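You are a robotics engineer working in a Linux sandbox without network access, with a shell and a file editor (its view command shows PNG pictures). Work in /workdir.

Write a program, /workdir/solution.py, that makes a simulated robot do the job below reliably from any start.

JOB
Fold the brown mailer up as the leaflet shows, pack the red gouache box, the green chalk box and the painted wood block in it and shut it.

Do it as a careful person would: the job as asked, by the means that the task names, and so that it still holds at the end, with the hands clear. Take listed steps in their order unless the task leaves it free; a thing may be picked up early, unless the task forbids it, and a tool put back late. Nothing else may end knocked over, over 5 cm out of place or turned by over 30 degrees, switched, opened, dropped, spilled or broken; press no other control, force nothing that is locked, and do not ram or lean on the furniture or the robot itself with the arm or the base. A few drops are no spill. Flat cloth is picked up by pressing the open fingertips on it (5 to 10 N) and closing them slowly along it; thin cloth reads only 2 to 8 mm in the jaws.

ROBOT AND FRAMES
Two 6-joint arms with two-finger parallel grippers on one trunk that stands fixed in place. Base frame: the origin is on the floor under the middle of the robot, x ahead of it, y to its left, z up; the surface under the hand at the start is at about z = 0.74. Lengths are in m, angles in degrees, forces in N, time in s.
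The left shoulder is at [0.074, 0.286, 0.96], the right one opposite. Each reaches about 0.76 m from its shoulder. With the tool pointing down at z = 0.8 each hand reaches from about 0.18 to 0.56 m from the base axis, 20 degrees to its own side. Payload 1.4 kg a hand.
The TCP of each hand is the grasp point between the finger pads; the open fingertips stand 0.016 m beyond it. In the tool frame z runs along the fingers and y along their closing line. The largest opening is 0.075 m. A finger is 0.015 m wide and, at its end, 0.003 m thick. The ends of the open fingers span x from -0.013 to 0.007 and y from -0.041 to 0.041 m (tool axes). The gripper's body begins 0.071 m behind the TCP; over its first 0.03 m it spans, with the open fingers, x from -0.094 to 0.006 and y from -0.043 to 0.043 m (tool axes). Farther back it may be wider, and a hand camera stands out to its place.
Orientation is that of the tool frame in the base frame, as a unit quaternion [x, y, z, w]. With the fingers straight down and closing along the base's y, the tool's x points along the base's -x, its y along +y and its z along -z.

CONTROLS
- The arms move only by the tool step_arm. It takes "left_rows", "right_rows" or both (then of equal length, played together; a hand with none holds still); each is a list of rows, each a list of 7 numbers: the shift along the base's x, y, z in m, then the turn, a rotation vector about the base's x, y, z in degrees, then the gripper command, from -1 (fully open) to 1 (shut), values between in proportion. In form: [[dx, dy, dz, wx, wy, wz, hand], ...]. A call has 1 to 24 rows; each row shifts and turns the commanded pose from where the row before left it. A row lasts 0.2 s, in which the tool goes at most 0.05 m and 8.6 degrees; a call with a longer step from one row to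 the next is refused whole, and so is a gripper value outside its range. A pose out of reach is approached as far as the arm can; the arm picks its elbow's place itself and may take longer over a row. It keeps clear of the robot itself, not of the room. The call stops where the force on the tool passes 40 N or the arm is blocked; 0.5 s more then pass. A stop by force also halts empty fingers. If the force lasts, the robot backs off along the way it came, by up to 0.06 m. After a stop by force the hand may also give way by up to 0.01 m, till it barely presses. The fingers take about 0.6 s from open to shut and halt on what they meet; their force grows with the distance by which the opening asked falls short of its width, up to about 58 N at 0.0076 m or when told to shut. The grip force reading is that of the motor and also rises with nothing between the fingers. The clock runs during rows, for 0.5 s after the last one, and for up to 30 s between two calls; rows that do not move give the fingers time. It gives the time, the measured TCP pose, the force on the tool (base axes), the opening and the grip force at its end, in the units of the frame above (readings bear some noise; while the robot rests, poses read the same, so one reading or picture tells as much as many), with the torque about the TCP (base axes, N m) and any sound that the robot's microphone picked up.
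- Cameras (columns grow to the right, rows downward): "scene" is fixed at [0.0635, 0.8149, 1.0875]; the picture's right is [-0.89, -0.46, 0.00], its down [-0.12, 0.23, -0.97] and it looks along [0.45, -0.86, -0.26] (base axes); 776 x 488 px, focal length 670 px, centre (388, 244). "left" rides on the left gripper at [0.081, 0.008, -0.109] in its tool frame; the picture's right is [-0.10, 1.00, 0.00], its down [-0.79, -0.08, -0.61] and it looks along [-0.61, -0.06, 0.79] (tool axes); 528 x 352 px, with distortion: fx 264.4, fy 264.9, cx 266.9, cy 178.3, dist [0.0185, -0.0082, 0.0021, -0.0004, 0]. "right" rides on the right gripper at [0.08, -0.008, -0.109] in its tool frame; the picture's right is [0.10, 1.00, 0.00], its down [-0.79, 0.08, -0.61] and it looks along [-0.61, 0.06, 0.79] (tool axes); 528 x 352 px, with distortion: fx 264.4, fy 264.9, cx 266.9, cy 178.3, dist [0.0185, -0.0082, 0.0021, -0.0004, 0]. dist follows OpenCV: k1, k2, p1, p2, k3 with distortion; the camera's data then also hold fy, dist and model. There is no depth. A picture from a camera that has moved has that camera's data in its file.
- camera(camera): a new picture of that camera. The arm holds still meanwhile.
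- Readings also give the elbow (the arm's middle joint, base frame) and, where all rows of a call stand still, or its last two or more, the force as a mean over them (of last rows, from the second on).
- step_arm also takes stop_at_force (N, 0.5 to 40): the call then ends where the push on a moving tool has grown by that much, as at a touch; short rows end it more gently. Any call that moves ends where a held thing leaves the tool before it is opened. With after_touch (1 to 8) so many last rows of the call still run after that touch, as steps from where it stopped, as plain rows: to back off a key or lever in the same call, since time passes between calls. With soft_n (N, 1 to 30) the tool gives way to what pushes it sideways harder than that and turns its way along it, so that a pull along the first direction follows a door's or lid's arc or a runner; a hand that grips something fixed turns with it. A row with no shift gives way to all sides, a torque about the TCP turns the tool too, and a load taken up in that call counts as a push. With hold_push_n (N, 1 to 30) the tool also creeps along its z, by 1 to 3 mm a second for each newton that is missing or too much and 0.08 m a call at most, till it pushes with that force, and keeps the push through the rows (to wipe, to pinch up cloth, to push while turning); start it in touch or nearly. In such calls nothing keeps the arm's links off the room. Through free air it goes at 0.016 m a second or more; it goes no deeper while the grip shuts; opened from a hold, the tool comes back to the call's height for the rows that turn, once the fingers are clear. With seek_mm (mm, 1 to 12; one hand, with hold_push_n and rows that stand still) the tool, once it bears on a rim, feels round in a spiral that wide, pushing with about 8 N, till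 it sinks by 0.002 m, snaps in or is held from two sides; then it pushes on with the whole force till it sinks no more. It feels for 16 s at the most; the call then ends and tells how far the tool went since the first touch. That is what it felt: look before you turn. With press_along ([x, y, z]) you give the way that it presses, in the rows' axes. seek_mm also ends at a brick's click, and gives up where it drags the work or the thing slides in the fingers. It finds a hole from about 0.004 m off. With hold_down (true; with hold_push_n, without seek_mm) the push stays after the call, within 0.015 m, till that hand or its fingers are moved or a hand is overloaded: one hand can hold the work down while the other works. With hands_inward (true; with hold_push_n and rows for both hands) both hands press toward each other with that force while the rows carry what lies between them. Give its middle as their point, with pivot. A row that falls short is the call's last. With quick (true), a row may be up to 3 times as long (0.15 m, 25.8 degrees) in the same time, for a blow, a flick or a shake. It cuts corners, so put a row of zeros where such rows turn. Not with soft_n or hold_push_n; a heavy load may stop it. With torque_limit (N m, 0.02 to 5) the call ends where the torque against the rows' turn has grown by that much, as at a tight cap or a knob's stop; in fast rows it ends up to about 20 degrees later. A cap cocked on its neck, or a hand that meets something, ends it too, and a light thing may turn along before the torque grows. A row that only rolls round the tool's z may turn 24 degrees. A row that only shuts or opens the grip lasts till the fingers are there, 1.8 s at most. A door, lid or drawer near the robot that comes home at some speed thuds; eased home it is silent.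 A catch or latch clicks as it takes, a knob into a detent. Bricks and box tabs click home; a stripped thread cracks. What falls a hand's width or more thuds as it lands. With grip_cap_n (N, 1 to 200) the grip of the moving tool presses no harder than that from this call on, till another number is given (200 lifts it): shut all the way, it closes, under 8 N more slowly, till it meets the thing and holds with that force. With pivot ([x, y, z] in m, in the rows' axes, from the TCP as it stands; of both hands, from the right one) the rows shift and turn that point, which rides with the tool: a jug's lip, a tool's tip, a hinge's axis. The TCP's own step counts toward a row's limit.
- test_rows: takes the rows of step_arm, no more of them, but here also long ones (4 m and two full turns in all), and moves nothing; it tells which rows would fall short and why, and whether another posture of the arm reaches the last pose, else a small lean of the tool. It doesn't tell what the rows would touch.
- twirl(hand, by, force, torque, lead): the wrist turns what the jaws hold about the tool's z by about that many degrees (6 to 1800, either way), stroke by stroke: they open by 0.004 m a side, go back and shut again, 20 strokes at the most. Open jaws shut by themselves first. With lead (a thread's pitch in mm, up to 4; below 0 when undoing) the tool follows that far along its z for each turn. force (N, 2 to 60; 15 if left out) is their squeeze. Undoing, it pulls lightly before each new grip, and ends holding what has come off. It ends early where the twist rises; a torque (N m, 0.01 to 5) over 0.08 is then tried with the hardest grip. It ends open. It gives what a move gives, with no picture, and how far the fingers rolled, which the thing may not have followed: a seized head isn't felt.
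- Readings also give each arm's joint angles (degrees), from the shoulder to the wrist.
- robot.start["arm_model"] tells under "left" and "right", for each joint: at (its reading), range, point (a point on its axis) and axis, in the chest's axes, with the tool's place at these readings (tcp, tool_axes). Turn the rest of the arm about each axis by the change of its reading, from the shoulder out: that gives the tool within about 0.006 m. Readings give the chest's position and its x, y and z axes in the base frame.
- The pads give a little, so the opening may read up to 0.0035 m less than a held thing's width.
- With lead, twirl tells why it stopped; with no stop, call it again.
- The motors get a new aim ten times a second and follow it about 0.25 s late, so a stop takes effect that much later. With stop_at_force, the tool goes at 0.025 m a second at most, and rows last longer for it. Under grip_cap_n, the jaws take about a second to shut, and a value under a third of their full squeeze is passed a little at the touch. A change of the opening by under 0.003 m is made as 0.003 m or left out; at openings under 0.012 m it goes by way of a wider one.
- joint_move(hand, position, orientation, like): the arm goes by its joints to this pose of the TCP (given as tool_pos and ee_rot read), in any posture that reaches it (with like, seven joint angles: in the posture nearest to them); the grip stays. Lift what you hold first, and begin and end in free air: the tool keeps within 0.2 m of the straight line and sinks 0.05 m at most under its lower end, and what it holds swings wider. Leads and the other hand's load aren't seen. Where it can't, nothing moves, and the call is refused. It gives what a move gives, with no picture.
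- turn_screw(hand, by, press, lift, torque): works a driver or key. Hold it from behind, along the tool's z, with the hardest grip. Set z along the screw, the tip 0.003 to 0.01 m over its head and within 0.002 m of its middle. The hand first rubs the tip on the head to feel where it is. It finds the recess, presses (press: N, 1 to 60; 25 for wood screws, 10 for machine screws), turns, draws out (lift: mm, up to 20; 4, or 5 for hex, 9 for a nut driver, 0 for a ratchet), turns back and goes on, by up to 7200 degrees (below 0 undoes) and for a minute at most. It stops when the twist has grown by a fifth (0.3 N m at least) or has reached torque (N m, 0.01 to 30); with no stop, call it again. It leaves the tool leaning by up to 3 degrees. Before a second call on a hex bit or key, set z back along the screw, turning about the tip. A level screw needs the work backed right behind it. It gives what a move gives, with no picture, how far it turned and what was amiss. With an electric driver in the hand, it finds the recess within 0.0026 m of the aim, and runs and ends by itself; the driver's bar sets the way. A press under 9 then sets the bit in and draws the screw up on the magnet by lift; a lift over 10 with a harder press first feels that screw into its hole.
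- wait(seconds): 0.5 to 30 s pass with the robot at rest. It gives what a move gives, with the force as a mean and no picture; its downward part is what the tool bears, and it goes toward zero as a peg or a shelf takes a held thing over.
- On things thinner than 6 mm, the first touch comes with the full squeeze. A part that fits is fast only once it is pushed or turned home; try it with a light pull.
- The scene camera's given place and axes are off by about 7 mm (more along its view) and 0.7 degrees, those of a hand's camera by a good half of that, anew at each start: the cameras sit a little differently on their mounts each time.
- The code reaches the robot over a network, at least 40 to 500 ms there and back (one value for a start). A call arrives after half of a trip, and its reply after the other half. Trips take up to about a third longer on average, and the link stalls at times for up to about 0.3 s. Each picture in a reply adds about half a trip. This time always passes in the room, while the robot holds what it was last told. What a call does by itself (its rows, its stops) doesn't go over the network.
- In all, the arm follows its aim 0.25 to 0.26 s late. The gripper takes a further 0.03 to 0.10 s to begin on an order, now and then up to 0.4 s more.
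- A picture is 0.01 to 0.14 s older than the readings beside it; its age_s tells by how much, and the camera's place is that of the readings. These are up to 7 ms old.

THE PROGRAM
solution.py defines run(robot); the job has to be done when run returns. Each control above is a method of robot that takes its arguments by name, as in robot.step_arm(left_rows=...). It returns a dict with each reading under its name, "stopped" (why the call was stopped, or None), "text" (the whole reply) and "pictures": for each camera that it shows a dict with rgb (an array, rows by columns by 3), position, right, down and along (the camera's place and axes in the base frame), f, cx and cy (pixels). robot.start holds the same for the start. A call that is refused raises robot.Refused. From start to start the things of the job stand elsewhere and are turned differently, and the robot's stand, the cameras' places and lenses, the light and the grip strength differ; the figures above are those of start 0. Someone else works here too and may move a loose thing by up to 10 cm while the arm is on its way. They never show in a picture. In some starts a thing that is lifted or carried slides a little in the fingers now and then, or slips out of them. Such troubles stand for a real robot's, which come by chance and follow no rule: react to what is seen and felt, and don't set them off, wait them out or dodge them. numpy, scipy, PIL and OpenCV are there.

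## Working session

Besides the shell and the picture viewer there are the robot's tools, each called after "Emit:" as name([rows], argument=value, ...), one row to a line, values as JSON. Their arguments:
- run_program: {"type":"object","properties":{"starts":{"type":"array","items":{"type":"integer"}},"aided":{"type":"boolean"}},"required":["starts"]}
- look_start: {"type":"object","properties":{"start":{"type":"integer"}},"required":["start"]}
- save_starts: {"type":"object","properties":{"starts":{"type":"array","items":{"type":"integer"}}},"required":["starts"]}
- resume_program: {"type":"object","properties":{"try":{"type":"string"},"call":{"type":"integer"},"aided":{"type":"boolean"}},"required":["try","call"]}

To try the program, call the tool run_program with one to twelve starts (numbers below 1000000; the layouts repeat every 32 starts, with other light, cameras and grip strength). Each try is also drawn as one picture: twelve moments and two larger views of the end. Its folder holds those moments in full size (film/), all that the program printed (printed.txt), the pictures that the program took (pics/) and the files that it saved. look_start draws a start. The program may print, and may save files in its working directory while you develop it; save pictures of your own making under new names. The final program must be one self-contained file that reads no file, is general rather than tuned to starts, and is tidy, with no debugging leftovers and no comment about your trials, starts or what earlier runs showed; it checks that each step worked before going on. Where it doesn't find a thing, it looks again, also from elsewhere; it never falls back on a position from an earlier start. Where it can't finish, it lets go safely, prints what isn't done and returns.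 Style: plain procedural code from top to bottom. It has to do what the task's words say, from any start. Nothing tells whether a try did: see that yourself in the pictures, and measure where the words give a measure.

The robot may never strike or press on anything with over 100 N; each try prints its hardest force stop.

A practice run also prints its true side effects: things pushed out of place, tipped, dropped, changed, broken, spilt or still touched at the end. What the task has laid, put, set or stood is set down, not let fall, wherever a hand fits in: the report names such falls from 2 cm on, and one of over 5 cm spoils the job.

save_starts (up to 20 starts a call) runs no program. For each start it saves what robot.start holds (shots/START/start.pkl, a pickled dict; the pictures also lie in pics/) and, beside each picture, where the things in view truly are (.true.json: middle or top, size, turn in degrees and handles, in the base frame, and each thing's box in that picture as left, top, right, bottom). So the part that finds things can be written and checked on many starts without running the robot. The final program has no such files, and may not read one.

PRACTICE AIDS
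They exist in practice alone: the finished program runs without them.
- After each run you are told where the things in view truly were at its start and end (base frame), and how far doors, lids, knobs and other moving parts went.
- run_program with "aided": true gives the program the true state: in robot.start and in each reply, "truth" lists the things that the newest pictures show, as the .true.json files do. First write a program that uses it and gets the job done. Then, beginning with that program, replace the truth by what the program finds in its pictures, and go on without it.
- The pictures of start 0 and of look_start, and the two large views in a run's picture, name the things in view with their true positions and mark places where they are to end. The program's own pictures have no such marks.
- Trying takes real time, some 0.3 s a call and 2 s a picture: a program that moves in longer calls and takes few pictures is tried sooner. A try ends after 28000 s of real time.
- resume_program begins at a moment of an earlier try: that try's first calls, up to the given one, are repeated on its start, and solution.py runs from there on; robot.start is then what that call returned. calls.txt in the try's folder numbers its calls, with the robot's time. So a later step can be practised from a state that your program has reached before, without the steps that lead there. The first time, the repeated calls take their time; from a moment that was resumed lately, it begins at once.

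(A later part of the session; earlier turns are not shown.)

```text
truly, parts that move: brown mailer right inner wall turns from 90 (shut) to 0 (open) degrees: 0 at the start, 0 to 131.5 on the way, 86.3 at the end; brown mailer right wall top turns from 90 (shut) to 0 (open) degrees: 0 at the start, -1.5 to 93.4 on the way, 93.1 at the end; brown mailer left outer wall turns from 90 (shut) to 0 (open) degrees: -0 at the start, -0 to 92.2 on the way, 89.6 at the end; brown mailer left front ear turns from 90 (shut) to 0 (open) degrees: -0 at the start, -7.3 to 170.3 on the way, 89.5 at the end; brown mailer right outer wall turns from 90 (shut) to 0 (open) degrees: -0 at the start, -0 to 90.4 on the way, 89.6 at the end; brown mailer front wall turns from 90 (shut) to 0 (open) degrees: 0 at the start, 0 to 138.6 on the way, 89.4 at the end; brown mailer left wall top turns from 90 (shut) to 0 (open) degrees: 0 at the start, -1.6 to 88.1 on the way, 87.5 at the end; brown mailer right back ear turns from 90 (shut) to 0 (open) degrees: 0 at the start, -20.1 to 160.4 on the way, 89.5 at the end

start 71: the program ran to its end; ended at 1384 s after 682 calls; force stops 2, the hardest at 40 N; side effects: none; picture: runs/065_start71/film.png
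truly, at the start (base frame, m): brown mailer middle [0.416, 0.035, 0.741], turned -122.0 degrees; red gouache box middle [0.313, -0.257, 0.748], turned 9.0 degrees; brown mailer inside top [0.419, 0.033, 0.743], turned -122.0 degrees; green chalk box middle [0.411, -0.271, 0.748], turned -135.0 degrees; painted wood block middle [0.383, 0.428, 0.748], turned 93.0 degrees; brown mailer left front ear middle [0.398, 0.178, 0.741], turned to -0.0 degrees (shut 90.0, open 0.0); brown mailer right inner wall middle [0.311, -0.136, 0.741], turned to 0.0 degrees (shut 90.0, open 0.0); brown mailer right wall top middle [0.33, -0.105, 0.741], turned to 0.0 degrees (shut 90.0, open 0.0); brown mailer right outer wall middle [0.35, -0.072, 0.741], turned to -0.0 degrees (shut 90.0, open 0.0); brown mailer right back ear middle [0.433, -0.108, 0.741], turned to 0.0 degrees (shut 90.0, open 0.0); brown mailer front wall middle [0.339, 0.082, 0.741], turned to 0.0 degrees (shut 90.0, open 0.0); brown mailer left outer wall middle [0.481, 0.142, 0.741], turned to -0.0 degrees (shut 90.0, open 0.0); brown mailer left wall top middle [0.501, 0.174, 0.741], turned to 0.0 degrees (shut 90.0, open 0.0); brown mailer right lid wing middle [0.515, -0.149, 0.741], turned to 0.0 degrees (shut 90.0, open 0.0); brown mailer right front ear middle [0.281, -0.014, 0.741], turned to -0.0 degrees (shut 90.0, open 0.0); brown mailer left inner wall middle [0.521, 0.206, 0.741], turned to 0.0 degrees (shut 90.0, open 0.0)
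truly, at the end (base frame, m): brown mailer middle [0.388, 0.015, 0.741], turned -85.0 degrees; red gouache box middle [0.382, -0.158, 0.748], turned 1.0 degrees; brown mailer inside top [0.392, 0.015, 0.743], turned -85.0 degrees; green chalk box middle [0.387, -0.114, 0.748], turned -179.0 degrees; painted wood block middle [0.392, 0.012, 0.751], turned 5.0 degrees; brown mailer left lid wing middle [0.436, 0.124, 0.865], turned to -1.1 degrees (shut 90.0, open 0.0); brown mailer left wall top middle [0.38, 0.102, 0.81], turned to 92.3 degrees (shut 90.0, open 0.0); brown mailer right lid wing middle [0.427, -0.063, 0.866], turned to 85.9 degrees (shut 90.0, open 0.0); brown mailer left outer wall middle [0.38, 0.105, 0.776], turned to 89.6 degrees (shut 90.0, open 0.0); brown mailer right wall top middle [0.396, -0.073, 0.81], turned to 93.2 degrees (shut 90.0, open 0.0); brown mailer left inner wall middle [0.381, 0.098, 0.776], turned to 87.1 degrees (shut 90.0, open 0.0); brown mailer left back ear middle [0.412, 0.105, 0.775], turned to 89.5 degrees (shut 90.0, open 0.0); brown mailer right outer wall middle [0.396, -0.076, 0.776], turned to 89.6 degrees (shut 90.0, open 0.0); brown mailer right inner wall middle [0.395, -0.069, 0.776], turned to 86.2 degrees (shut 90.0, open 0.0); brown mailer right back ear middle [0.427, -0.07, 0.775], turned to 89.5 degrees (shut 90.0, open 0.0); brown mailer tuck flap middle [0.444, 0.02, 0.951], turned to 4.3 degrees (shut 90.0, open 0.0)
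truly, parts that move: brown mailer left front ear turns from 90 (shut) to 0 (open) degrees: -0 at the start, -5 to 169.5 on the way, 89.5 at the end; brown mailer right inner wall turns from 90 (shut) to 0 (open) degrees: 0 at the start, 0 to 129.5 on the way, 86.2 at the end; brown mailer right wall top turns from 90 (shut) to 0 (open) degrees: 0 at the start, -0.4 to 94.1 on the way, 93.2 at the end; brown mailer right outer wall turns from 90 (shut) to 0 (open) degrees: -0 at the start, -0 to 90.4 on the way, 89.6 at the end; brown mailer right back ear turns from 90 (shut) to 0 (open) degrees: 0 at the start, -0.8 to 162.3 on the way, 89.5 at the end; brown mailer front wall turns from 90 (shut) to 0 (open) degrees: 0 at the start, 0 to 137.4 on the way, 90 at the end; brown mailer left outer wall turns from 90 (shut) to 0 (open) degrees: -0 at the start, -0 to 93.5 on the way, 89.6 at the end; brown mailer left wall top turns from 90 (shut) to 0 (open) degrees: 0 at the start, -1.6 to 94.1 on the way, 92.3 at the end

start 72: the program ran to its end; ended at 1023 s after 494 calls; force stops 0; side effects: none; picture: runs/065_start72/film.png
truly, at the start (base frame, m): brown mailer middle [0.382, -0.009, 0.741], turned -110.0 degrees; red gouache box middle [0.309, -0.351, 0.748], turned 160.0 degrees; brown mailer inside top [0.385, -0.011, 0.743], turned -110.0 degrees; green chalk box middle [0.411, -0.318, 0.748], turned -69.0 degrees; painted wood block middle [0.408, 0.362, 0.748], turned 61.0 degrees; brown mailer right inner wall middle [0.312, -0.197, 0.741], turned to 0.0 degrees (shut 90.0, open 0.0); brown mailer right wall top middle [0.325, -0.162, 0.741], turned to 0.0 degrees (shut 90.0, open 0.0); brown mailer right outer wall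 middle [0.338, -0.127, 0.741], turned to -0.0 degrees (shut 90.0, open 0.0); brown mailer right front ear middle [0.259, -0.084, 0.741], turned to -0.0 degrees (shut 90.0, open 0.0); brown mailer right back ear middle [0.427, -0.146, 0.741], turned to 0.0 degrees (shut 90.0, open 0.0); blue t-shirt middle [0.581, 0.588, 0.772], its own corners (two of the hem, then the upper outer ends) [[0.586, 0.509, 0.741], [0.577, 0.581, 0.741], [0.679, 0.637, 0.741], [0.504, 0.533, 0.741]], the middle of its top edge [0.603, 0.672, 0.745], 21% lying open; brown mailer front wall middle [0.297, 0.022, 0.741], turned to 0.0 degrees (shut 90.0, open 0.0); brown mailer back wall middle [0.467, -0.041, 0.741], turned to -0.0 degrees (shut 90.0, open 0.0); brown mailer right lid wing middle [0.514, -0.17, 0.741], turned to 0.0 degrees (shut 90.0, open 0.0); brown mailer lid middle [0.551, -0.072, 0.741], turned to -0.0 degrees (shut 90.0, open 0.0); brown mailer left inner wall middle [0.451, 0.179, 0.741], turned to 0.0 degrees (shut 90.0, open 0.0)
truly, at the end (base frame, m): brown mailer right wall top middle [0.404, -0.087, 0.811], turned to 87.8 degrees (shut 90.0, open 0.0); brown mailer left wall top middle [0.411, 0.088, 0.81], turned to 91.5 degrees (shut 90.0, open 0.0); brown mailer left front ear middle [0.38, 0.089, 0.775], turned to 89.5 degrees (shut 90.0, open 0.0); brown mailer left outer wall middle [0.411, 0.091, 0.776], turned to 89.6 degrees (shut 90.0, open 0.0); brown mailer right outer wall middle [0.404, -0.091, 0.776], turned to 89.6 degrees (shut 90.0, open 0.0); brown mailer right front ear middle [0.372, -0.086, 0.775], turned to 89.5 degrees (shut 90.0, open 0.0); brown mailer left inner wall middle [0.411, 0.084, 0.776], turned to 87.9 degrees (shut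 90.0, open 0.0); brown mailer right inner wall middle [0.404, -0.084, 0.777], turned to 91.6 degrees (shut 90.0, open 0.0); brown mailer left lid wing middle [0.412, 0.076, 0.783], turned to 97.0 degrees (shut 90.0, open 0.0); brown mailer right lid wing middle [0.406, -0.076, 0.783], turned to 97.5 degrees (shut 90.0, open 0.0); brown mailer lid middle [0.408, 0.0, 0.808], turned to 91.4 degrees (shut 90.0, open 0.0); brown mailer front wall middle [0.351, 0.003, 0.776], turned to 89.4 degrees (shut 90.0, open 0.0); brown mailer tuck flap middle [0.354, 0.003, 0.775], turned to 88.2 degrees (shut 90.0, open 0.0); brown mailer back wall middle [0.463, -0.002, 0.776], turned to 91.0 degrees (shut 90.0, open 0.0); yellow cloth middle [0.577, -0.575, 0.761], its own corners [[0.519, -0.55, 0.741], [0.549, -0.66, 0.741], [0.608, -0.665, 0.741], [0.672, -0.463, 0.741]], 27% lying open; blue t-shirt middle [0.581, 0.588, 0.772], its own corners (two of the hem, then the upper outer ends) [[0.586, 0.509, 0.741], [0.577, 0.581, 0.741], [0.679, 0.637, 0.741], [0.504, 0.533, 0.741]], the middle of its top edge [0.603, 0.672, 0.745], 21% lying open
truly, parts that move: brown mailer right inner wall turns from 90 (shut) to 0 (open) degrees: 0 at the start, -0.1 to 132.8 on the way, 91.6 at the end; brown mailer right wall top turns from 90 (shut) to 0 (open) degrees: 0 at the start, -0.2 to 88.2 on the way, 87.8 at the end; brown mailer right outer wall turns from 90 (shut) to 0 (open) degrees: -0 at the start, -0 to 90.4 on the way, 89.6 at the end; brown mailer right front ear turns from 90 (shut) to 0 (open) degrees: -0 at the start, -4.1 to 172 on the way, 89.5 at the end; brown mailer right back ear turns from 90 (shut) to 0 (open) degrees: 0 at the start, -0.9 to 154.7 on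 the way, 89.5 at the end; brown mailer front wall turns from 90 (shut) to 0 (open) degrees: 0 at the start, 0 to 136.8 on the way, 89.4 at the end; brown mailer back wall turns from 90 (shut) to 0 (open) degrees: -0 at the start, -0 to 139 on the way, 91 at the end; brown mailer right lid wing turns from 90 (shut) to 0 (open) degrees: 0 at the start, -0.6 to 172 on the way, 97.5 at the end

start 73: the program ran to its end; ended at 1080 s after 493 calls; force stops 1, the hardest at 42 N; side effects: none; picture: runs/065_start73/film.png
truly, at the start (base frame, m): brown mailer middle [0.489, 0.125, 0.741], turned -166.0 degrees; red gouache box middle [0.369, -0.243, 0.748], turned -24.0 degrees; brown mailer inside top [0.49, 0.121, 0.743], turned -166.0 degrees; green chalk box middle [0.595, -0.264, 0.748], turned -67.0 degrees; painted wood block middle [0.443, 0.405, 0.748], turned 160.0 degrees; brown mailer right inner wall middle [0.294, 0.078, 0.741], turned to -0.0 degrees (shut 90.0, open 0.0); brown mailer right wall top middle [0.33, 0.086, 0.741], turned to -0.0 degrees (shut 90.0, open 0.0); brown mailer right outer wall middle [0.367, 0.095, 0.741], turned to -0.0 degrees (shut 90.0, open 0.0); brown mailer right front ear middle [0.358, 0.186, 0.741], turned to -0.0 degrees (shut 90.0, open 0.0); brown mailer right back ear middle [0.401, 0.011, 0.741], turned to 0.0 degrees (shut 90.0, open 0.0); brown mailer front wall middle [0.467, 0.213, 0.741], turned to 0.0 degrees (shut 90.0, open 0.0); brown mailer right lid wing middle [0.43, -0.075, 0.741], turned to 0.0 degrees (shut 90.0, open 0.0); brown mailer back wall middle [0.511, 0.037, 0.741], turned to -0.0 degrees (shut 90.0, open 0.0); brown mailer lid middle [0.532, -0.05,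 0.741], turned to -0.0 degrees (shut 90.0, open 0.0); brown mailer left front ear middle [0.577, 0.239, 0.741], turned to -0.0 degrees (shut 90.0, open 0.0)
truly, at the end (base frame, m): brown mailer left wall top middle [0.406, 0.094, 0.811], turned to 84.3 degrees (shut 90.0, open 0.0); brown mailer right wall top middle [0.407, -0.082, 0.81], turned to 93.1 degrees (shut 90.0, open 0.0); brown mailer left front ear middle [0.375, 0.093, 0.775], turned to 89.5 degrees (shut 90.0, open 0.0); brown mailer left outer wall middle [0.406, 0.097, 0.776], turned to 89.6 degrees (shut 90.0, open 0.0); brown mailer left inner wall middle [0.406, 0.09, 0.777], turned to 95.1 degrees (shut 90.0, open 0.0); brown mailer left lid wing middle [0.408, 0.082, 0.783], turned to 97.1 degrees (shut 90.0, open 0.0); brown mailer right front ear middle [0.375, -0.082, 0.775], turned to 89.5 degrees (shut 90.0, open 0.0); brown mailer right outer wall middle [0.407, -0.085, 0.776], turned to 89.6 degrees (shut 90.0, open 0.0); brown mailer right inner wall middle [0.407, -0.078, 0.776], turned to 86.3 degrees (shut 90.0, open 0.0); brown mailer right lid wing middle [0.408, -0.07, 0.783], turned to 97.2 degrees (shut 90.0, open 0.0); brown mailer lid middle [0.407, 0.006, 0.808], turned to 91.3 degrees (shut 90.0, open 0.0); brown mailer front wall middle [0.35, 0.006, 0.776], turned to 89.3 degrees (shut 90.0, open 0.0); brown mailer back wall middle [0.462, 0.006, 0.776], turned to 91.1 degrees (shut 90.0, open 0.0); yellow cloth middle [0.677, -0.475, 0.761], its own corners [[0.619, -0.45, 0.741], [0.649, -0.56, 0.741], [0.708, -0.565, 0.741], [0.772, -0.363, 0.741]], 27% lying open
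truly, parts that move: brown mailer right inner wall turns from 90 (shut) to 0 (open) degrees: -0 at the start, -0 to 133 on the way, 86.3 at the end; brown mailer right wall top turns from 90 (shut) to 0 (open) degrees: -0 at the start, -2.4 to 94 on the way, 93.1 at the end; brown mailer right outer wall turns from 90 (shut) to 0 (open) degrees: -0 at the start, -0 to 90.4 on the way, 89.6 at the end; brown mailer right front ear turns from 90 (shut) to 0 (open) degrees: -0 at the start, -4.9 to 168.9 on the way, 89.5 at the end; brown mailer right back ear turns from 90 (shut) to 0 (open) degrees: 0 at the start, -0.8 to 149.4 on the way, 89.5 at the end; brown mailer front wall turns from 90 (shut) to 0 (open) degrees: 0 at the start, 0 to 137.4 on the way, 89.3 at the end; brown mailer right lid wing turns from 90 (shut) to 0 (open) degrees: 0 at the start, -1.4 to 172 on the way, 97.2 at the end; brown mailer back wall turns from 90 (shut) to 0 (open) degrees: -0 at the start, -0 to 138.8 on the way, 91.1 at the end

start 74: the program ran to its end; ended at 1002 s after 484 calls; force stops 0; side effects: none; picture: runs/065_start74/film.png
truly, at the start (base frame, m): brown mailer middle [0.452, 0.107, 0.741], turned -124.0 degrees; red gouache box middle [0.439, -0.248, 0.748], turned -102.0 degrees; brown mailer inside top [0.455, 0.105, 0.743], turned -124.0 degrees; green chalk box middle [0.592, -0.26, 0.748], turned 109.0 degrees; painted wood block middle [0.431, 0.42, 0.748], turned -139.0 degrees; brown mailer front wall middle [0.377, 0.158, 0.741], turned to 0.0 degrees (shut 90.0, open 0.0); brown mailer right inner wall middle [0.34, -0.059, 0.741], turned to 0.0 degrees (shut 90.0, open 0.0); brown mailer right wall top middle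 [0.36, -0.028, 0.741], turned to 0.0 degrees (shut 90.0, open 0.0); brown mailer right outer wall middle [0.382, 0.003, 0.741], turned to -0.0 degrees (shut 90.0, open 0.0); brown mailer right front ear middle [0.315, 0.064, 0.741], turned to -0.0 degrees (shut 90.0, open 0.0); brown mailer left front ear middle [0.441, 0.251, 0.741], turned to -0.0 degrees (shut 90.0, open 0.0); brown mailer right back ear middle [0.463, -0.036, 0.741], turned to 0.0 degrees (shut 90.0, open 0.0); brown mailer left outer wall middle [0.522, 0.211, 0.741], turned to -0.0 degrees (shut 90.0, open 0.0); brown mailer back wall middle [0.527, 0.056, 0.741], turned to -0.0 degrees (shut 90.0, open 0.0); brown mailer left wall top middle [0.543, 0.243, 0.741], turned to 0.0 degrees (shut 90.0, open 0.0); brown mailer left back ear middle [0.589, 0.15, 0.741], turned to 0.0 degrees (shut 90.0, open 0.0)
truly, at the end (base frame, m): brown mailer right wall top middle [0.383, -0.091, 0.81], turned to 93.1 degrees (shut 90.0, open 0.0); brown mailer right outer wall middle [0.383, -0.094, 0.776], turned to 89.6 degrees (shut 90.0, open 0.0); brown mailer left wall top middle [0.395, 0.084, 0.811], turned to 84.5 degrees (shut 90.0, open 0.0); brown mailer right inner wall middle [0.383, -0.087, 0.776], turned to 86.3 degrees (shut 90.0, open 0.0); brown mailer right lid wing middle [0.385, -0.079, 0.783], turned to 97.6 degrees (shut 90.0, open 0.0); brown mailer left front ear middle [0.363, 0.086, 0.775], turned to 89.5 degrees (shut 90.0, open 0.0); brown mailer left outer wall middle [0.395, 0.088, 0.776], turned to 89.6 degrees (shut 90.0, open 0.0); brown mailer left inner wall middle [0.394, 0.081, 0.777], turned to 94.8 degrees (shut 90.0, open 0.0); brown mailer left lid wing middle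 [0.395, 0.072, 0.783], turned to 98.3 degrees (shut 90.0, open 0.0); brown mailer lid middle [0.389, -0.003, 0.808], turned to 91.3 degrees (shut 90.0, open 0.0); brown mailer front wall middle [0.332, 0.001, 0.776], turned to 89.3 degrees (shut 90.0, open 0.0); brown mailer back wall middle [0.444, -0.007, 0.776], turned to 91.1 degrees (shut 90.0, open 0.0); yellow cloth middle [0.677, -0.475, 0.761], its own corners [[0.619, -0.45, 0.741], [0.649, -0.56, 0.741], [0.708, -0.565, 0.741], [0.772, -0.362, 0.741]], 27% lying open
truly, parts that move: brown mailer front wall turns from 90 (shut) to 0 (open) degrees: 0 at the start, 0 to 137.2 on the way, 89.3 at the end; brown mailer right inner wall turns from 90 (shut) to 0 (open) degrees: 0 at the start, 0 to 131.7 on the way, 86.3 at the end; brown mailer right wall top turns from 90 (shut) to 0 (open) degrees: 0 at the start, -1.5 to 94 on the way, 93.1 at the end; brown mailer right outer wall turns from 90 (shut) to 0 (open) degrees: -0 at the start, -0 to 90.4 on the way, 89.6 at the end; brown mailer right front ear turns from 90 (shut) to 0 (open) degrees: -0 at the start, -4.8 to 172 on the way, 89.5 at the end; brown mailer left front ear turns from 90 (shut) to 0 (open) degrees: -0 at the start, -4.8 to 170.3 on the way, 89.5 at the end; brown mailer right back ear turns from 90 (shut) to 0 (open) degrees: 0 at the start, -16.3 to 151.8 on the way, 89.5 at the end; brown mailer left outer wall turns from 90 (shut) to 0 (open) degrees: -0 at the start, -0.1 to 90.5 on the way, 89.6 at the end

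start 75: the program ran to its end; ended at 1124 s after 500 calls; force stops 0; side effects: none; picture: runs/065_start75/film.png
truly, at the start (base frame, m): brown mailer middle [0.303, 0.003, 0.741], turned -109.0 degrees; red gouache box middle [0.252, -0.318, 0.748], turned -48.0 degrees; brown mailer inside top [0.307, 0.001, 0.743], turned -109.0 degrees; green chalk box middle [0.391, -0.344, 0.748], turned 1.0 degrees; painted wood block middle [0.375, 0.361, 0.748], turned 141.0 degrees; brown mailer right back ear middle [0.351, -0.133, 0.741], turned to 0.0 degrees (shut 90.0, open 0.0); brown mailer front wall middle [0.217, 0.032, 0.741], turned to 0.0 degrees (shut 90.0, open 0.0); brown mailer right lid wing middle [0.439, -0.156, 0.741], turned to 0.0 degrees (shut 90.0, open 0.0); brown mailer left front ear middle [0.255, 0.138, 0.741], turned to -0.0 degrees (shut 90.0, open 0.0); brown mailer right inner wall middle [0.237, -0.187, 0.741], turned to 0.0 degrees (shut 90.0, open 0.0); brown mailer right wall top middle [0.25, -0.152, 0.741], turned to 0.0 degrees (shut 90.0, open 0.0); brown mailer left outer wall middle [0.344, 0.121, 0.741], turned to -0.0 degrees (shut 90.0, open 0.0); brown mailer right outer wall middle [0.262, -0.116, 0.741], turned to -0.0 degrees (shut 90.0, open 0.0); brown mailer left wall top middle [0.356, 0.157, 0.741], turned to 0.0 degrees (shut 90.0, open 0.0); brown mailer back wall middle [0.389, -0.027, 0.741], turned to -0.0 degrees (shut 90.0, open 0.0); brown mailer left back ear middle [0.424, 0.08, 0.741], turned to 0.0 degrees (shut 90.0, open 0.0)
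truly, at the end (base frame, m): brown mailer right wall top middle [0.393, -0.087, 0.811], turned to 87.7 degrees (shut 90.0, open 0.0); brown mailer left wall top middle [0.41, 0.087, 0.811], turned to 86.1 degrees (shut 90.0, open 0.0); brown mailer right outer wall middle [0.393, -0.091, 0.776], turned to 89.6 degrees (shut 90.0, open 0.0); brown mailer left front ear middle [0.378, 0.09, 0.775], turned to 89.5 degrees (shut 90.0, open 0.0); brown mailer left outer wall middle [0.41, 0.091, 0.776], turned to 89.6 degrees (shut 90.0, open 0.0); brown mailer right lid wing middle [0.396, -0.076, 0.783], turned to 98.0 degrees (shut 90.0, open 0.0); brown mailer left inner wall middle [0.409, 0.084, 0.777], turned to 93.3 degrees (shut 90.0, open 0.0); brown mailer left lid wing middle [0.41, 0.075, 0.783], turned to 98.1 degrees (shut 90.0, open 0.0); brown mailer lid middle [0.402, 0.0, 0.808], turned to 91.4 degrees (shut 90.0, open 0.0); brown mailer front wall middle [0.345, 0.006, 0.776], turned to 89.3 degrees (shut 90.0, open 0.0); brown mailer back wall middle [0.457, -0.005, 0.776], turned to 91.0 degrees (shut 90.0, open 0.0); yellow cloth middle [0.527, -0.575, 0.761], its own corners [[0.469, -0.55, 0.741], [0.499, -0.66, 0.741], [0.558, -0.665, 0.741], [0.622, -0.463, 0.741]], 27% lying open; blue t-shirt middle [0.531, 0.588, 0.772], its own corners (two of the hem, then the upper outer ends) [[0.536, 0.509, 0.741], [0.527, 0.581, 0.741], [0.629, 0.637, 0.741], [0.454, 0.533, 0.741]], the middle of its top edge [0.553, 0.672, 0.745], 21% lying open
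truly, parts that move: brown mailer right back ear turns from 90 (shut) to 0 (open) degrees: 0 at the start, -15.9 to 161.7 on the way, 89.5 at the end; brown mailer front wall turns from 90 (shut) to 0 (open) degrees: 0 at the start, 0 to 136.2 on the way, 89.3 at the end; brown mailer right lid wing turns from 90 (shut) to 0 (open) degrees: 0 at the start, 0 to 172 on the way, 98 at the end; brown mailer left front ear turns from 90 (shut) to 0 (open) degrees: -0 at the start, -3 to 168.9 on the way, 89.5 at the end; brown mailer right inner wall turns from 90 (shut) to 0 (open) degrees: 0 at the start, 0 to 129.8 on the way, 91.7 at the end; brown mailer right wall top turns from 90 (shut) to 0 (open) degrees: 0 at the start, -0.6 to 87.9 on the way, 87.7 at the end; brown mailer left outer wall turns from 90 (shut) to 0 (open) degrees: -0 at the start, -0.1 to 91.4 on the way, 89.6 at the end; brown mailer right outer wall turns from 90 (shut) to 0 (open) degrees: -0 at the start, -0 to 90.4 on the way, 89.6 at the end

start 76: the program ran to its end; ended at 1072 s after 507 calls; force stops 0; side effects: none; picture: runs/065_start76/film.png
truly, at the start (base frame, m): brown mailer middle [0.461, 0.027, 0.741], turned -96.0 degrees; red gouache box middle [0.418, -0.347, 0.748], turned 174.0 degrees; brown mailer inside top [0.465, 0.027, 0.743], turned -96.0 degrees; green chalk box middle [0.578, -0.342, 0.748], turned 33.0 degrees; painted wood block middle [0.526, 0.372, 0.748], turned -101.0 degrees; brown mailer front wall middle [0.371, 0.037, 0.741], turned to 0.0 degrees (shut 90.0, open 0.0); brown mailer left front ear middle [0.384, 0.149, 0.741], turned to -0.0 degrees (shut 90.0, open 0.0); brown mailer right front ear middle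 [0.36, -0.075, 0.741], turned to -0.0 degrees (shut 90.0, open 0.0); brown mailer left outer wall middle [0.475, 0.152, 0.741], turned to -0.0 degrees (shut 90.0, open 0.0); brown mailer left wall top middle [0.479, 0.19, 0.741], turned to 0.0 degrees (shut 90.0, open 0.0); brown mailer left inner wall middle [0.483, 0.227, 0.741], turned to 0.0 degrees (shut 90.0, open 0.0); brown mailer right outer wall middle [0.448, -0.098, 0.741], turned to -0.0 degrees (shut 90.0, open 0.0); brown mailer right wall top middle [0.444, -0.135, 0.741], turned to 0.0 degrees (shut 90.0, open 0.0); brown mailer left back ear middle [0.563, 0.13, 0.741], turned to 0.0 degrees (shut 90.0, open 0.0); brown mailer back wall middle [0.552, 0.017, 0.741], turned to -0.0 degrees (shut 90.0, open 0.0); yellow cloth middle [0.677, -0.575, 0.761], its own corners [[0.619, -0.55, 0.741], [0.649, -0.66, 0.741], [0.708, -0.665, 0.741], [0.772, -0.463, 0.741]], 27% lying open
truly, at the end (base frame, m): brown mailer right wall top middle [0.391, -0.088, 0.81], turned to 93.2 degrees (shut 90.0, open 0.0); brown mailer left wall top middle [0.396, 0.088, 0.811], turned to 89.6 degrees (shut 90.0, open 0.0); brown mailer left front ear middle [0.364, 0.089, 0.775], turned to 89.5 degrees (shut 90.0, open 0.0); brown mailer right outer wall middle [0.391, -0.091, 0.776], turned to 89.6 degrees (shut 90.0, open 0.0); brown mailer left outer wall middle [0.396, 0.091, 0.776], turned to 89.6 degrees (shut 90.0, open 0.0); brown mailer right front ear middle [0.359, -0.087, 0.775], turned to 89.5 degrees (shut 90.0, open 0.0); brown mailer right inner wall middle [0.391, -0.084, 0.776], turned to 86.2 degrees (shut 90.0, open 0.0); brown mailer left lid wing middle [0.397, 0.076, 0.783], turned to 97.2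 degrees (shut 90.0, open 0.0); brown mailer right lid wing middle [0.393, -0.076, 0.783], turned to 98.2 degrees (shut 90.0, open 0.0); brown mailer lid middle [0.394, 0.0, 0.808], turned to 91.3 degrees (shut 90.0, open 0.0); brown mailer front wall middle [0.336, 0.002, 0.776], turned to 89.3 degrees (shut 90.0, open 0.0); brown mailer back wall middle [0.449, -0.002, 0.776], turned to 91.1 degrees (shut 90.0, open 0.0)
truly, parts that move: brown mailer front wall turns from 90 (shut) to 0 (open) degrees: 0 at the start, 0 to 137 on the way, 89.3 at the end; brown mailer left front ear turns from 90 (shut) to 0 (open) degrees: -0 at the start, -4.4 to 171.8 on the way, 89.5 at the end; brown mailer right front ear turns from 90 (shut) to 0 (open) degrees: -0 at the start, -4.4 to 171.9 on the way, 89.5 at the end; brown mailer left outer wall turns from 90 (shut) to 0 (open) degrees: -0 at the start, -0 to 91.5 on the way, 89.6 at the end; brown mailer left wall top turns from 90 (shut) to 0 (open) degrees: 0 at the start, -0.3 to 90.1 on the way, 89.6 at the end; brown mailer left inner wall turns from 90 (shut) to 0 (open) degrees: 0 at the start, 0 to 125.9 on the way, 89.8 at the end; brown mailer right outer wall turns from 90 (shut) to 0 (open) degrees: -0 at the start, -0 to 90.4 on the way, 89.6 at the end; brown mailer right wall top turns from 90 (shut) to 0 (open) degrees: 0 at the start, -1.4 to 94 on the way, 93.2 at the end

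start 77: the program ran to its end; ended at 927 s after 436 calls; force stops 0; side effects: none; picture: runs/065_start77/film.png
truly, at the start (base frame, m): brown mailer middle [0.433, 0.188, 0.741], turned -134.0 degrees; red gouache box middle [0.363, -0.204, 0.748], turned -156.0 degrees; brown mailer inside top [0.436, 0.185, 0.743], turned -134.0 degrees; green chalk box middle [0.493, -0.181, 0.748], turned -143.0 degrees; painted wood block middle [0.387, 0.497, 0.748], turned 135.0 degrees; brown mailer right inner wall middle [0.293, 0.045, 0.741], turned to 0.0 degrees (shut 90.0, open 0.0); brown mailer right wall top middle [0.319, 0.071, 0.741], turned to 0.0 degrees (shut 90.0, open 0.0); brown mailer front wall middle [0.368, 0.252, 0.741], turned to 0.0 degrees (shut 90.0, open 0.0); brown mailer right front ear middle [0.29, 0.17, 0.741], turned to -0.0 degrees (shut 90.0, open 0.0); brown mailer right outer wall middle [0.345, 0.098, 0.741], turned to -0.0 degrees (shut 90.0, open 0.0); brown mailer right back ear middle [0.418, 0.045, 0.741], turned to 0.0 degrees (shut 90.0, open 0.0); brown mailer left front ear middle [0.448, 0.331, 0.741], turned to -0.0 degrees (shut 90.0, open 0.0); brown mailer right lid wing middle [0.488, -0.013, 0.741], turned to 0.0 degrees (shut 90.0, open 0.0); brown mailer left outer wall middle [0.521, 0.278, 0.741], turned to -0.0 degrees (shut 90.0, open 0.0); brown mailer back wall middle [0.498, 0.124, 0.741], turned to -0.0 degrees (shut 90.0, open 0.0); brown mailer left wall top middle [0.548, 0.305, 0.741], turned to 0.0 degrees (shut 90.0, open 0.0)
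truly, at the end (base frame, m): brown mailer right wall top middle [0.379, -0.091, 0.81], turned to 93.0 degrees (shut 90.0, open 0.0); brown mailer left wall top middle [0.39, 0.084, 0.81], turned to 92.8 degrees (shut 90.0, open 0.0); brown mailer right outer wall middle [0.379, -0.094, 0.776], turned to 89.6 degrees (shut 90.0, open 0.0); brown mailer left front ear middle [0.359, 0.086, 0.775], turned to 89.5 degrees (shut 90.0, open 0.0); brown mailer left outer wall middle [0.391, 0.087, 0.776], turned to 89.6 degrees (shut 90.0, open 0.0); brown mailer right inner wall middle [0.379, -0.087, 0.776], turned to 86.4 degrees (shut 90.0, open 0.0); brown mailer right lid wing middle [0.381, -0.08, 0.783], turned to 96.9 degrees (shut 90.0, open 0.0); brown mailer left lid wing middle [0.391, 0.073, 0.783], turned to 97.0 degrees (shut 90.0, open 0.0); yellow cloth middle [0.577, -0.425, 0.761], its own corners [[0.519, -0.4, 0.741], [0.549, -0.51, 0.741], [0.608, -0.515, 0.741], [0.672, -0.313, 0.741]], 27% lying open; brown mailer lid middle [0.385, -0.003, 0.808], turned to 91.3 degrees (shut 90.0, open 0.0); brown mailer front wall middle [0.328, 0.0, 0.776], turned to 89.3 degrees (shut 90.0, open 0.0); brown mailer back wall middle [0.441, -0.007, 0.776], turned to 91.1 degrees (shut 90.0, open 0.0)
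truly, parts that move: brown mailer right inner wall turns from 90 (shut) to 0 (open) degrees: 0 at the start, 0 to 132.9 on the way, 86.4 at the end; brown mailer right wall top turns from 90 (shut) to 0 (open) degrees: 0 at the start, -0.5 to 94 on the way, 93 at the end; brown mailer front wall turns from 90 (shut) to 0 (open) degrees: 0 at the start, 0 to 138 on the way, 89.3 at the end; brown mailer right front ear turns from 90 (shut) to 0 (open) degrees: -0 at the start, -6.1 to 172 on the way, 89.5 at the end; brown mailer right outer wall turns from 90 (shut) to 0 (open) degrees: -0 at the start, -0 to 90.4 on the way, 89.6 at the end; brown mailer right back ear turns from 90 (shut) to 0 (open) degrees: 0 at the start, -10.5 to 148.4 on the way, 89.5 at the end; brown mailer left front ear turns from 90 (shut) to 0 (open) degrees: -0 at the start, -6.1 to 169.8 on the way, 89.5 at the end; brown mailer right lid wing turns from 90 (shut) to 0 (open) degrees: 0 at the start, 0 to 172 on the way, 96.9 at the end

start 78: the program ran to its end; ended at 1031 s after 481 calls; force stops 0; side effects: none; picture: runs/065_start78/film.png
truly, at the start (base frame, m): brown mailer middle [0.456, 0.041, 0.741], turned -37.0 degrees; red gouache box middle [0.382, -0.271, 0.748], turned -152.0 degrees; brown mailer inside top [0.458, 0.045, 0.743], turned -37.0 degrees; green chalk box middle [0.575, -0.212, 0.748], turned 53.0 degrees; painted wood block middle [0.49, 0.429, 0.748], turned -61.0 degrees; brown mailer left wall top middle [0.326, 0.141, 0.741], turned to 0.0 degrees (shut 90.0, open 0.0); brown mailer left outer wall middle [0.356, 0.118, 0.741], turned to -0.0 degrees (shut 90.0, open 0.0); brown mailer left inner wall middle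 [0.296, 0.163, 0.741], turned to 0.0 degrees (shut 90.0, open 0.0); brown mailer left front ear middle [0.312, 0.039, 0.741], turned to -0.0 degrees (shut 90.0, open 0.0); brown mailer left back ear middle [0.421, 0.181, 0.741], turned to 0.0 degrees (shut 90.0, open 0.0); brown mailer front wall middle [0.401, -0.031, 0.741], turned to 0.0 degrees (shut 90.0, open 0.0); brown mailer right front ear middle [0.491, -0.098, 0.741], turned to -0.0 degrees (shut 90.0, open 0.0); brown mailer back wall middle [0.511, 0.114, 0.741], turned to -0.0 degrees (shut 90.0, open 0.0); brown mailer left lid wing middle [0.482, 0.249, 0.741], turned to 0.0 degrees (shut 90.0, open 0.0); brown mailer right outer wall middle [0.555, -0.035, 0.741], turned to -0.0 degrees (shut 90.0, open 0.0); brown mailer right wall top middle [0.586, -0.058, 0.741], turned to 0.0 degrees (shut 90.0, open 0.0)
truly, at the end (base frame, m): brown mailer right wall top middle [0.376, -0.084, 0.81], turned to 93.2 degrees (shut 90.0, open 0.0); brown mailer left wall top middle [0.4, 0.089, 0.811], turned to 86.0 degrees (shut 90.0, open 0.0); brown mailer left front ear middle [0.369, 0.094, 0.775], turned to 89.5 degrees (shut 90.0, open 0.0); brown mailer right outer wall middle [0.376, -0.088, 0.776], turned to 89.6 degrees (shut 90.0, open 0.0); brown mailer left outer wall middle [0.4, 0.093, 0.776], turned to 89.6 degrees (shut 90.0, open 0.0); brown mailer left inner wall middle [0.399, 0.086, 0.777], turned to 93.4 degrees (shut 90.0, open 0.0); brown mailer right lid wing middle [0.38, -0.073, 0.783], turned to 97.0 degrees (shut 90.0, open 0.0); brown mailer left lid wing middle [0.4, 0.078, 0.783], turned to 97.5 degrees (shut 90.0, open 0.0); brown mailer lid middle [0.389, 0.003, 0.808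], turned to 91.5 degrees (shut 90.0, open 0.0); brown mailer front wall middle [0.332, 0.01, 0.776], turned to 89.4 degrees (shut 90.0, open 0.0); brown mailer back wall middle [0.444, -0.005, 0.776], turned to 90.9 degrees (shut 90.0, open 0.0); yellow cloth middle [0.677, -0.475, 0.761], its own corners [[0.619, -0.45, 0.741], [0.649, -0.56, 0.741], [0.708, -0.565, 0.741], [0.772, -0.363, 0.741]], 27% lying open
truly, parts that move: brown mailer left wall top turns from 90 (shut) to 0 (open) degrees: 0 at the start, -2.4 to 87.3 on the way, 86 at the end; brown mailer left outer wall turns from 90 (shut) to 0 (open) degrees: -0 at the start, -0.2 to 91.1 on the way, 89.6 at the end; brown mailer left inner wall turns from 90 (shut) to 0 (open) degrees: 0 at the start, 0 to 126.4 on the way, 93.4 at the end; brown mailer left front ear turns from 90 (shut) to 0 (open) degrees: -0 at the start, -5 to 168.5 on the way, 89.5 at the end; brown mailer left back ear turns from 90 (shut) to 0 (open) degrees: 0 at the start, -0.7 to 156.1 on the way, 89.5 at the end; brown mailer front wall turns from 90 (shut) to 0 (open) degrees: 0 at the start, 0 to 137.4 on the way, 89.4 at the end; brown mailer right front ear turns from 90 (shut) to 0 (open) degrees: -0 at the start, -5 to 171 on the way, 89.5 at the end; brown mailer back wall turns from 90 (shut) to 0 (open) degrees: -0 at the start, -0 to 142.2 on the way, 90.9 at the end

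start 79: the program ran to its end; ended at 953 s after 416 calls; force stops 1, the hardest at 40 N; side effects: none; picture: runs/065_start79/film.png
truly, at the start (base frame, m): brown mailer middle [0.4, -0.052, 0.741], turned -86.0 degrees; red gouache box middle [0.382, -0.353, 0.748], turned -162.0 degrees; brown mailer inside top [0.404, -0.051, 0.743], turned -86.0 degrees; green chalk box middle [0.55, -0.374, 0.748], turned -155.0 degrees; painted wood block middle [0.47, 0.342, 0.748], turned 14.0 degrees; brown mailer left front ear middle [0.303, 0.055, 0.741], turned to -0.0 degrees (shut 90.0, open 0.0); brown mailer left outer wall middle [0.391, 0.074, 0.741], turned to -0.0 degrees (shut 90.0, open 0.0); brown mailer front wall middle [0.309, -0.058, 0.741], turned to 0.0 degrees (shut 90.0, open 0.0); brown mailer left wall top middle [0.389, 0.111, 0.741], turned to 0.0 degrees (shut 90.0, open 0.0); brown mailer left inner wall middle [0.386, 0.149, 0.741], turned to 0.0 degrees (shut 90.0, open 0.0); brown mailer right front ear middle [0.318, -0.17, 0.741], turned to -0.0 degrees (shut 90.0, open 0.0); brown mailer left back ear middle [0.482, 0.067, 0.741], turned to 0.0 degrees (shut 90.0, open 0.0); brown mailer right outer wall middle [0.408, -0.177, 0.741], turned to -0.0 degrees (shut 90.0, open 0.0); brown mailer right wall top middle [0.411, -0.215, 0.741], turned to 0.0 degrees (shut 90.0, open 0.0); brown mailer back wall middle [0.491, -0.045, 0.741], turned to -0.0 degrees (shut 90.0, open 0.0); brown mailer right inner wall middle [0.413, -0.252, 0.741], turned to 0.0 degrees (shut 90.0, open 0.0)
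truly, at the end (base frame, m): brown mailer right wall top middle [0.377, -0.088, 0.81], turned to 93.3 degrees (shut 90.0, open 0.0); brown mailer left wall top middle [0.402, 0.086, 0.811], turned to 85.3 degrees (shut 90.0, open 0.0); brown mailer left front ear middle [0.37, 0.09, 0.775], turned to 89.5 degrees (shut 90.0, open 0.0); brown mailer right outer wall middle [0.377, -0.091, 0.776], turned to 89.6 degrees (shut 90.0, open 0.0); brown mailer left outer wall middle [0.402, 0.089, 0.776], turned to 89.6 degrees (shut 90.0, open 0.0); brown mailer right lid wing middle [0.381, -0.076, 0.783], turned to 98.2 degrees (shut 90.0, open 0.0); brown mailer left inner wall middle [0.401, 0.082, 0.777], turned to 94.1 degrees (shut 90.0, open 0.0); brown mailer left lid wing middle [0.402, 0.074, 0.783], turned to 97.1 degrees (shut 90.0, open 0.0); brown mailer lid middle [0.39, -0.001, 0.808], turned to 91.5 degrees (shut 90.0, open 0.0); brown mailer front wall middle [0.333, 0.007, 0.776], turned to 89.4 degrees (shut 90.0, open 0.0); brown mailer back wall middle [0.445, -0.009, 0.776], turned to 90.9 degrees (shut 90.0, open 0.0); yellow cloth middle [0.627, -0.575, 0.761], its own corners [[0.569, -0.55, 0.741], [0.599, -0.66, 0.741], [0.658, -0.665, 0.741], [0.722, -0.463, 0.741]], 27% lying open; blue t-shirt middle [0.631, 0.588, 0.772], its own corners (two of the hem, then the upper outer ends) [[0.636, 0.509, 0.741], [0.627, 0.581, 0.741], [0.729, 0.637, 0.741], [0.554, 0.533, 0.741]], the middle of its top edge [0.653, 0.672, 0.745], 21% lying open
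truly, parts that move: brown mailer left front ear turns from 90 (shut) to 0 (open) degrees: -0 at the start, -5.2 to 172 on the way, 89.5 at the end; brown mailer left outer wall turns from 90 (shut) to 0 (open) degrees: -0 at the start, -0 to 93.5 on the way, 89.6 at the end; brown mailer front wall turns from 90 (shut) to 0 (open) degrees: 0 at the start, 0 to 137.5 on the way, 89.4 at the end; brown mailer left wall top turns from 90 (shut) to 0 (open) degrees: 0 at the start, -1.5 to 86.6 on the way, 85.3 at the end; brown mailer left inner wall turns from 90 (shut) to 0 (open) degrees: 0 at the start, 0 to 126.1 on the way, 94.1 at the end; brown mailer right front ear turns from 90 (shut) to 0 (open) degrees: -0 at the start, -5.2 to 172 on the way, 89.5 at the end; brown mailer left back ear turns from 90 (shut) to 0 (open) degrees: 0 at the start, -7.1 to 152.1 on the way, 89.5 at the end; brown mailer right outer wall turns from 90 (shut) to 0 (open) degrees: -0 at the start, -0 to 90.5 on the way, 89.6 at the end
```

```bash
cd /workdir; ./summ 065 | grep -v "WRONG \(inner\|tuck\|wing\)" | cut -c1-230 | head -70; grep -h "agree \[" runs/065*/printed.txt | cut -c1-150
```

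```text
065_start57: MARK shut call 437 real 1559 looks/job: survey=0 cleared=0 turn=4 edge=1 back=1 front=1 box=1 ears+1=1 ears-1=1 side+1=3 side-1=4 red=1 gre=1 pai=1 tuck=2 wing+1=2 wing-1=1 shut=2
065_start69: MARK shut call 456 real 1420 looks/job: survey=0 cleared=0 turn=5 edge=1 back=1 front=1 box=1 ears+1=1 ears-1=1 side+1=3 side-1=4 red=1 gre=1 pai=1 tuck=2 wing+1=2 wing-1=1 shut=2
065_start70: MARK shut call 443 real 1406 looks/job: survey=0 cleared=0 turn=5 edge=1 back=1 front=1 box=1 ears+1=1 ears-1=1 side+1=3 side-1=3 red=2 gre=3 pai=1 tuck=2 wing+1=1 wing-1=1 shut=2
065_start71: MARK failed call 682 real 1833 looks/job: survey=0 cleared=0 turn=4 edge=1 back=1 front=1 box=1 ears+1=1 ears-1=1 side+1=3 side-1=9 red=1 gre=2 pai=2 tuck=19
      Trying again: the fingers missed the lid
      Trying again: the fingers missed the lid
      Trying again: the fingers missed the lid
      Trying again: the fingers missed the lid
      Trying again: the fingers missed the lid
      Trying again: the fingers missed the lid
      Trying again: the fingers missed the lid
      Trying again: the fingers missed the lid
      Trying again: the fingers missed the lid
      Trying again: the fingers missed the lid
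      raise Trouble(what)
      motion.Trouble: folding the tuck
065_start72: MARK shut call 485 real 1484 looks/job: survey=0 cleared=0 turn=4 edge=1 back=1 front=1 box=1 ears+1=1 ears-1=1 side+1=5 side-1=4 red=2 gre=1 pai=1 tuck=2 wing+1=2 wing-1=1 shut=2
065_start73: MARK shut call 484 real 1475 looks/job: survey=0 cleared=0 turn=3 edge=1 back=1 front=1 box=1 ears+1=1 ears-1=1 side+1=3 side-1=5 red=1 gre=1 pai=3 tuck=2 wing+1=1 wing-1=1 shut=2
065_start74: MARK shut call 475 real 1402 looks/job: survey=0 cleared=0 turn=5 edge=1 back=1 front=1 box=1 ears+1=1 ears-1=1 side+1=3 side-1=4 red=1 gre=2 pai=1 tuck=2 wing+1=2 wing-1=1 shut=2
065_start75: MARK shut call 491 real 1641 looks/job: survey=0 cleared=0 turn=5 edge=1 back=1 front=1 box=1 ears+1=1 ears-1=1 side+1=5 side-1=4 red=2 gre=1 pai=1 tuck=2 wing+1=1 wing-1=1 shut=2
065_start76: MARK shut call 498 real 1570 looks/job: survey=0 cleared=0 turn=6 edge=1 back=1 front=1 box=1 ears+1=1 ears-1=1 side+1=6 side-1=4 red=1 gre=1 pai=1 tuck=2 wing+1=2 wing-1=1 shut=2
      Trying again: a move was cut short: stopped in row 4 (left hand): the arm was blocked; the commanded pose is now the measure
065_start77: MARK shut call 427 real 1332 looks/job: survey=0 cleared=0 turn=3 edge=1 back=1 front=1 box=1 ears+1=1 ears-1=1 side+1=4 side-1=4 red=1 gre=1 pai=1 tuck=2 wing+1=2 wing-1=1 shut=2
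065_start78: MARK shut call 472 real 1463 looks/job: survey=0 cleared=0 turn=6 edge=1 back=1 front=1 box=1 ears+1=1 ears-1=1 side+1=4 side-1=4 red=1 gre=1 pai=1 tuck=2 wing+1=1 wing-1=1 shut=2
065_start79: MARK shut call 407 real 1341 looks/job: survey=0 cleared=0 turn=4 edge=1 back=1 front=1 box=1 ears+1=1 ears-1=1 side+1=3 side-1=4 red=1 gre=1 pai=1 tuck=2 wing+1=1 wing-1=1 shut=2
 30  42 agree [199 185 170 183 198 230 164 201 158 134 140 177 159 163 164 181 121  95 177 214]
 33  37 agree [188 197 207 180 220 222 231 231 130 167 206 206 194 198 201 202 122 130 220 204]
 30  34 agree [248 211 177 144 225 216 179 154 142 129 165 123 134 116 210 159 114 115 211 180] margin5
 30  29 agree [248 234 142 201 208 231 140 202 162 118 158 177 176 155 189 195 121  89 129 217]
 30  28 agree [190 214 162 158 234 216 172 186 155 113 150 155 192 165 183 193 136  92 193 208]
 36  40 agree [234 189 198 200 194 201 196 225 158 149 188 180 181 184 193 206 103  79 155 185] margin4
 36  36 agree [200 227 185 185 190 191 190 207 146 141 163 177 170 198 182 199 122 111 186 208]
 30  32 agree [220 217 121 182 203 230 127 182 121 153 124 170 100 142 150 192  84 131 110 206]
 30  30 agree [115 232 199 206 227 228 224 227 159 139 197 211 184 198 211 207 133 133 162 226] margin4
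 30  28 agree [237 200 147 198 165 226 156 224 108 163  99 204 170 176 179 235  95  82 113 225]
 36  38 agree [197 193 195 167 187 169 216 188 148 139 178 151 187 170 211 196  92  71 196 175]
 36  45 agree [164 242 164 152 218 195 176 177 130 115 146 128 195 173 196 183 115 130 225 170] margin3
```

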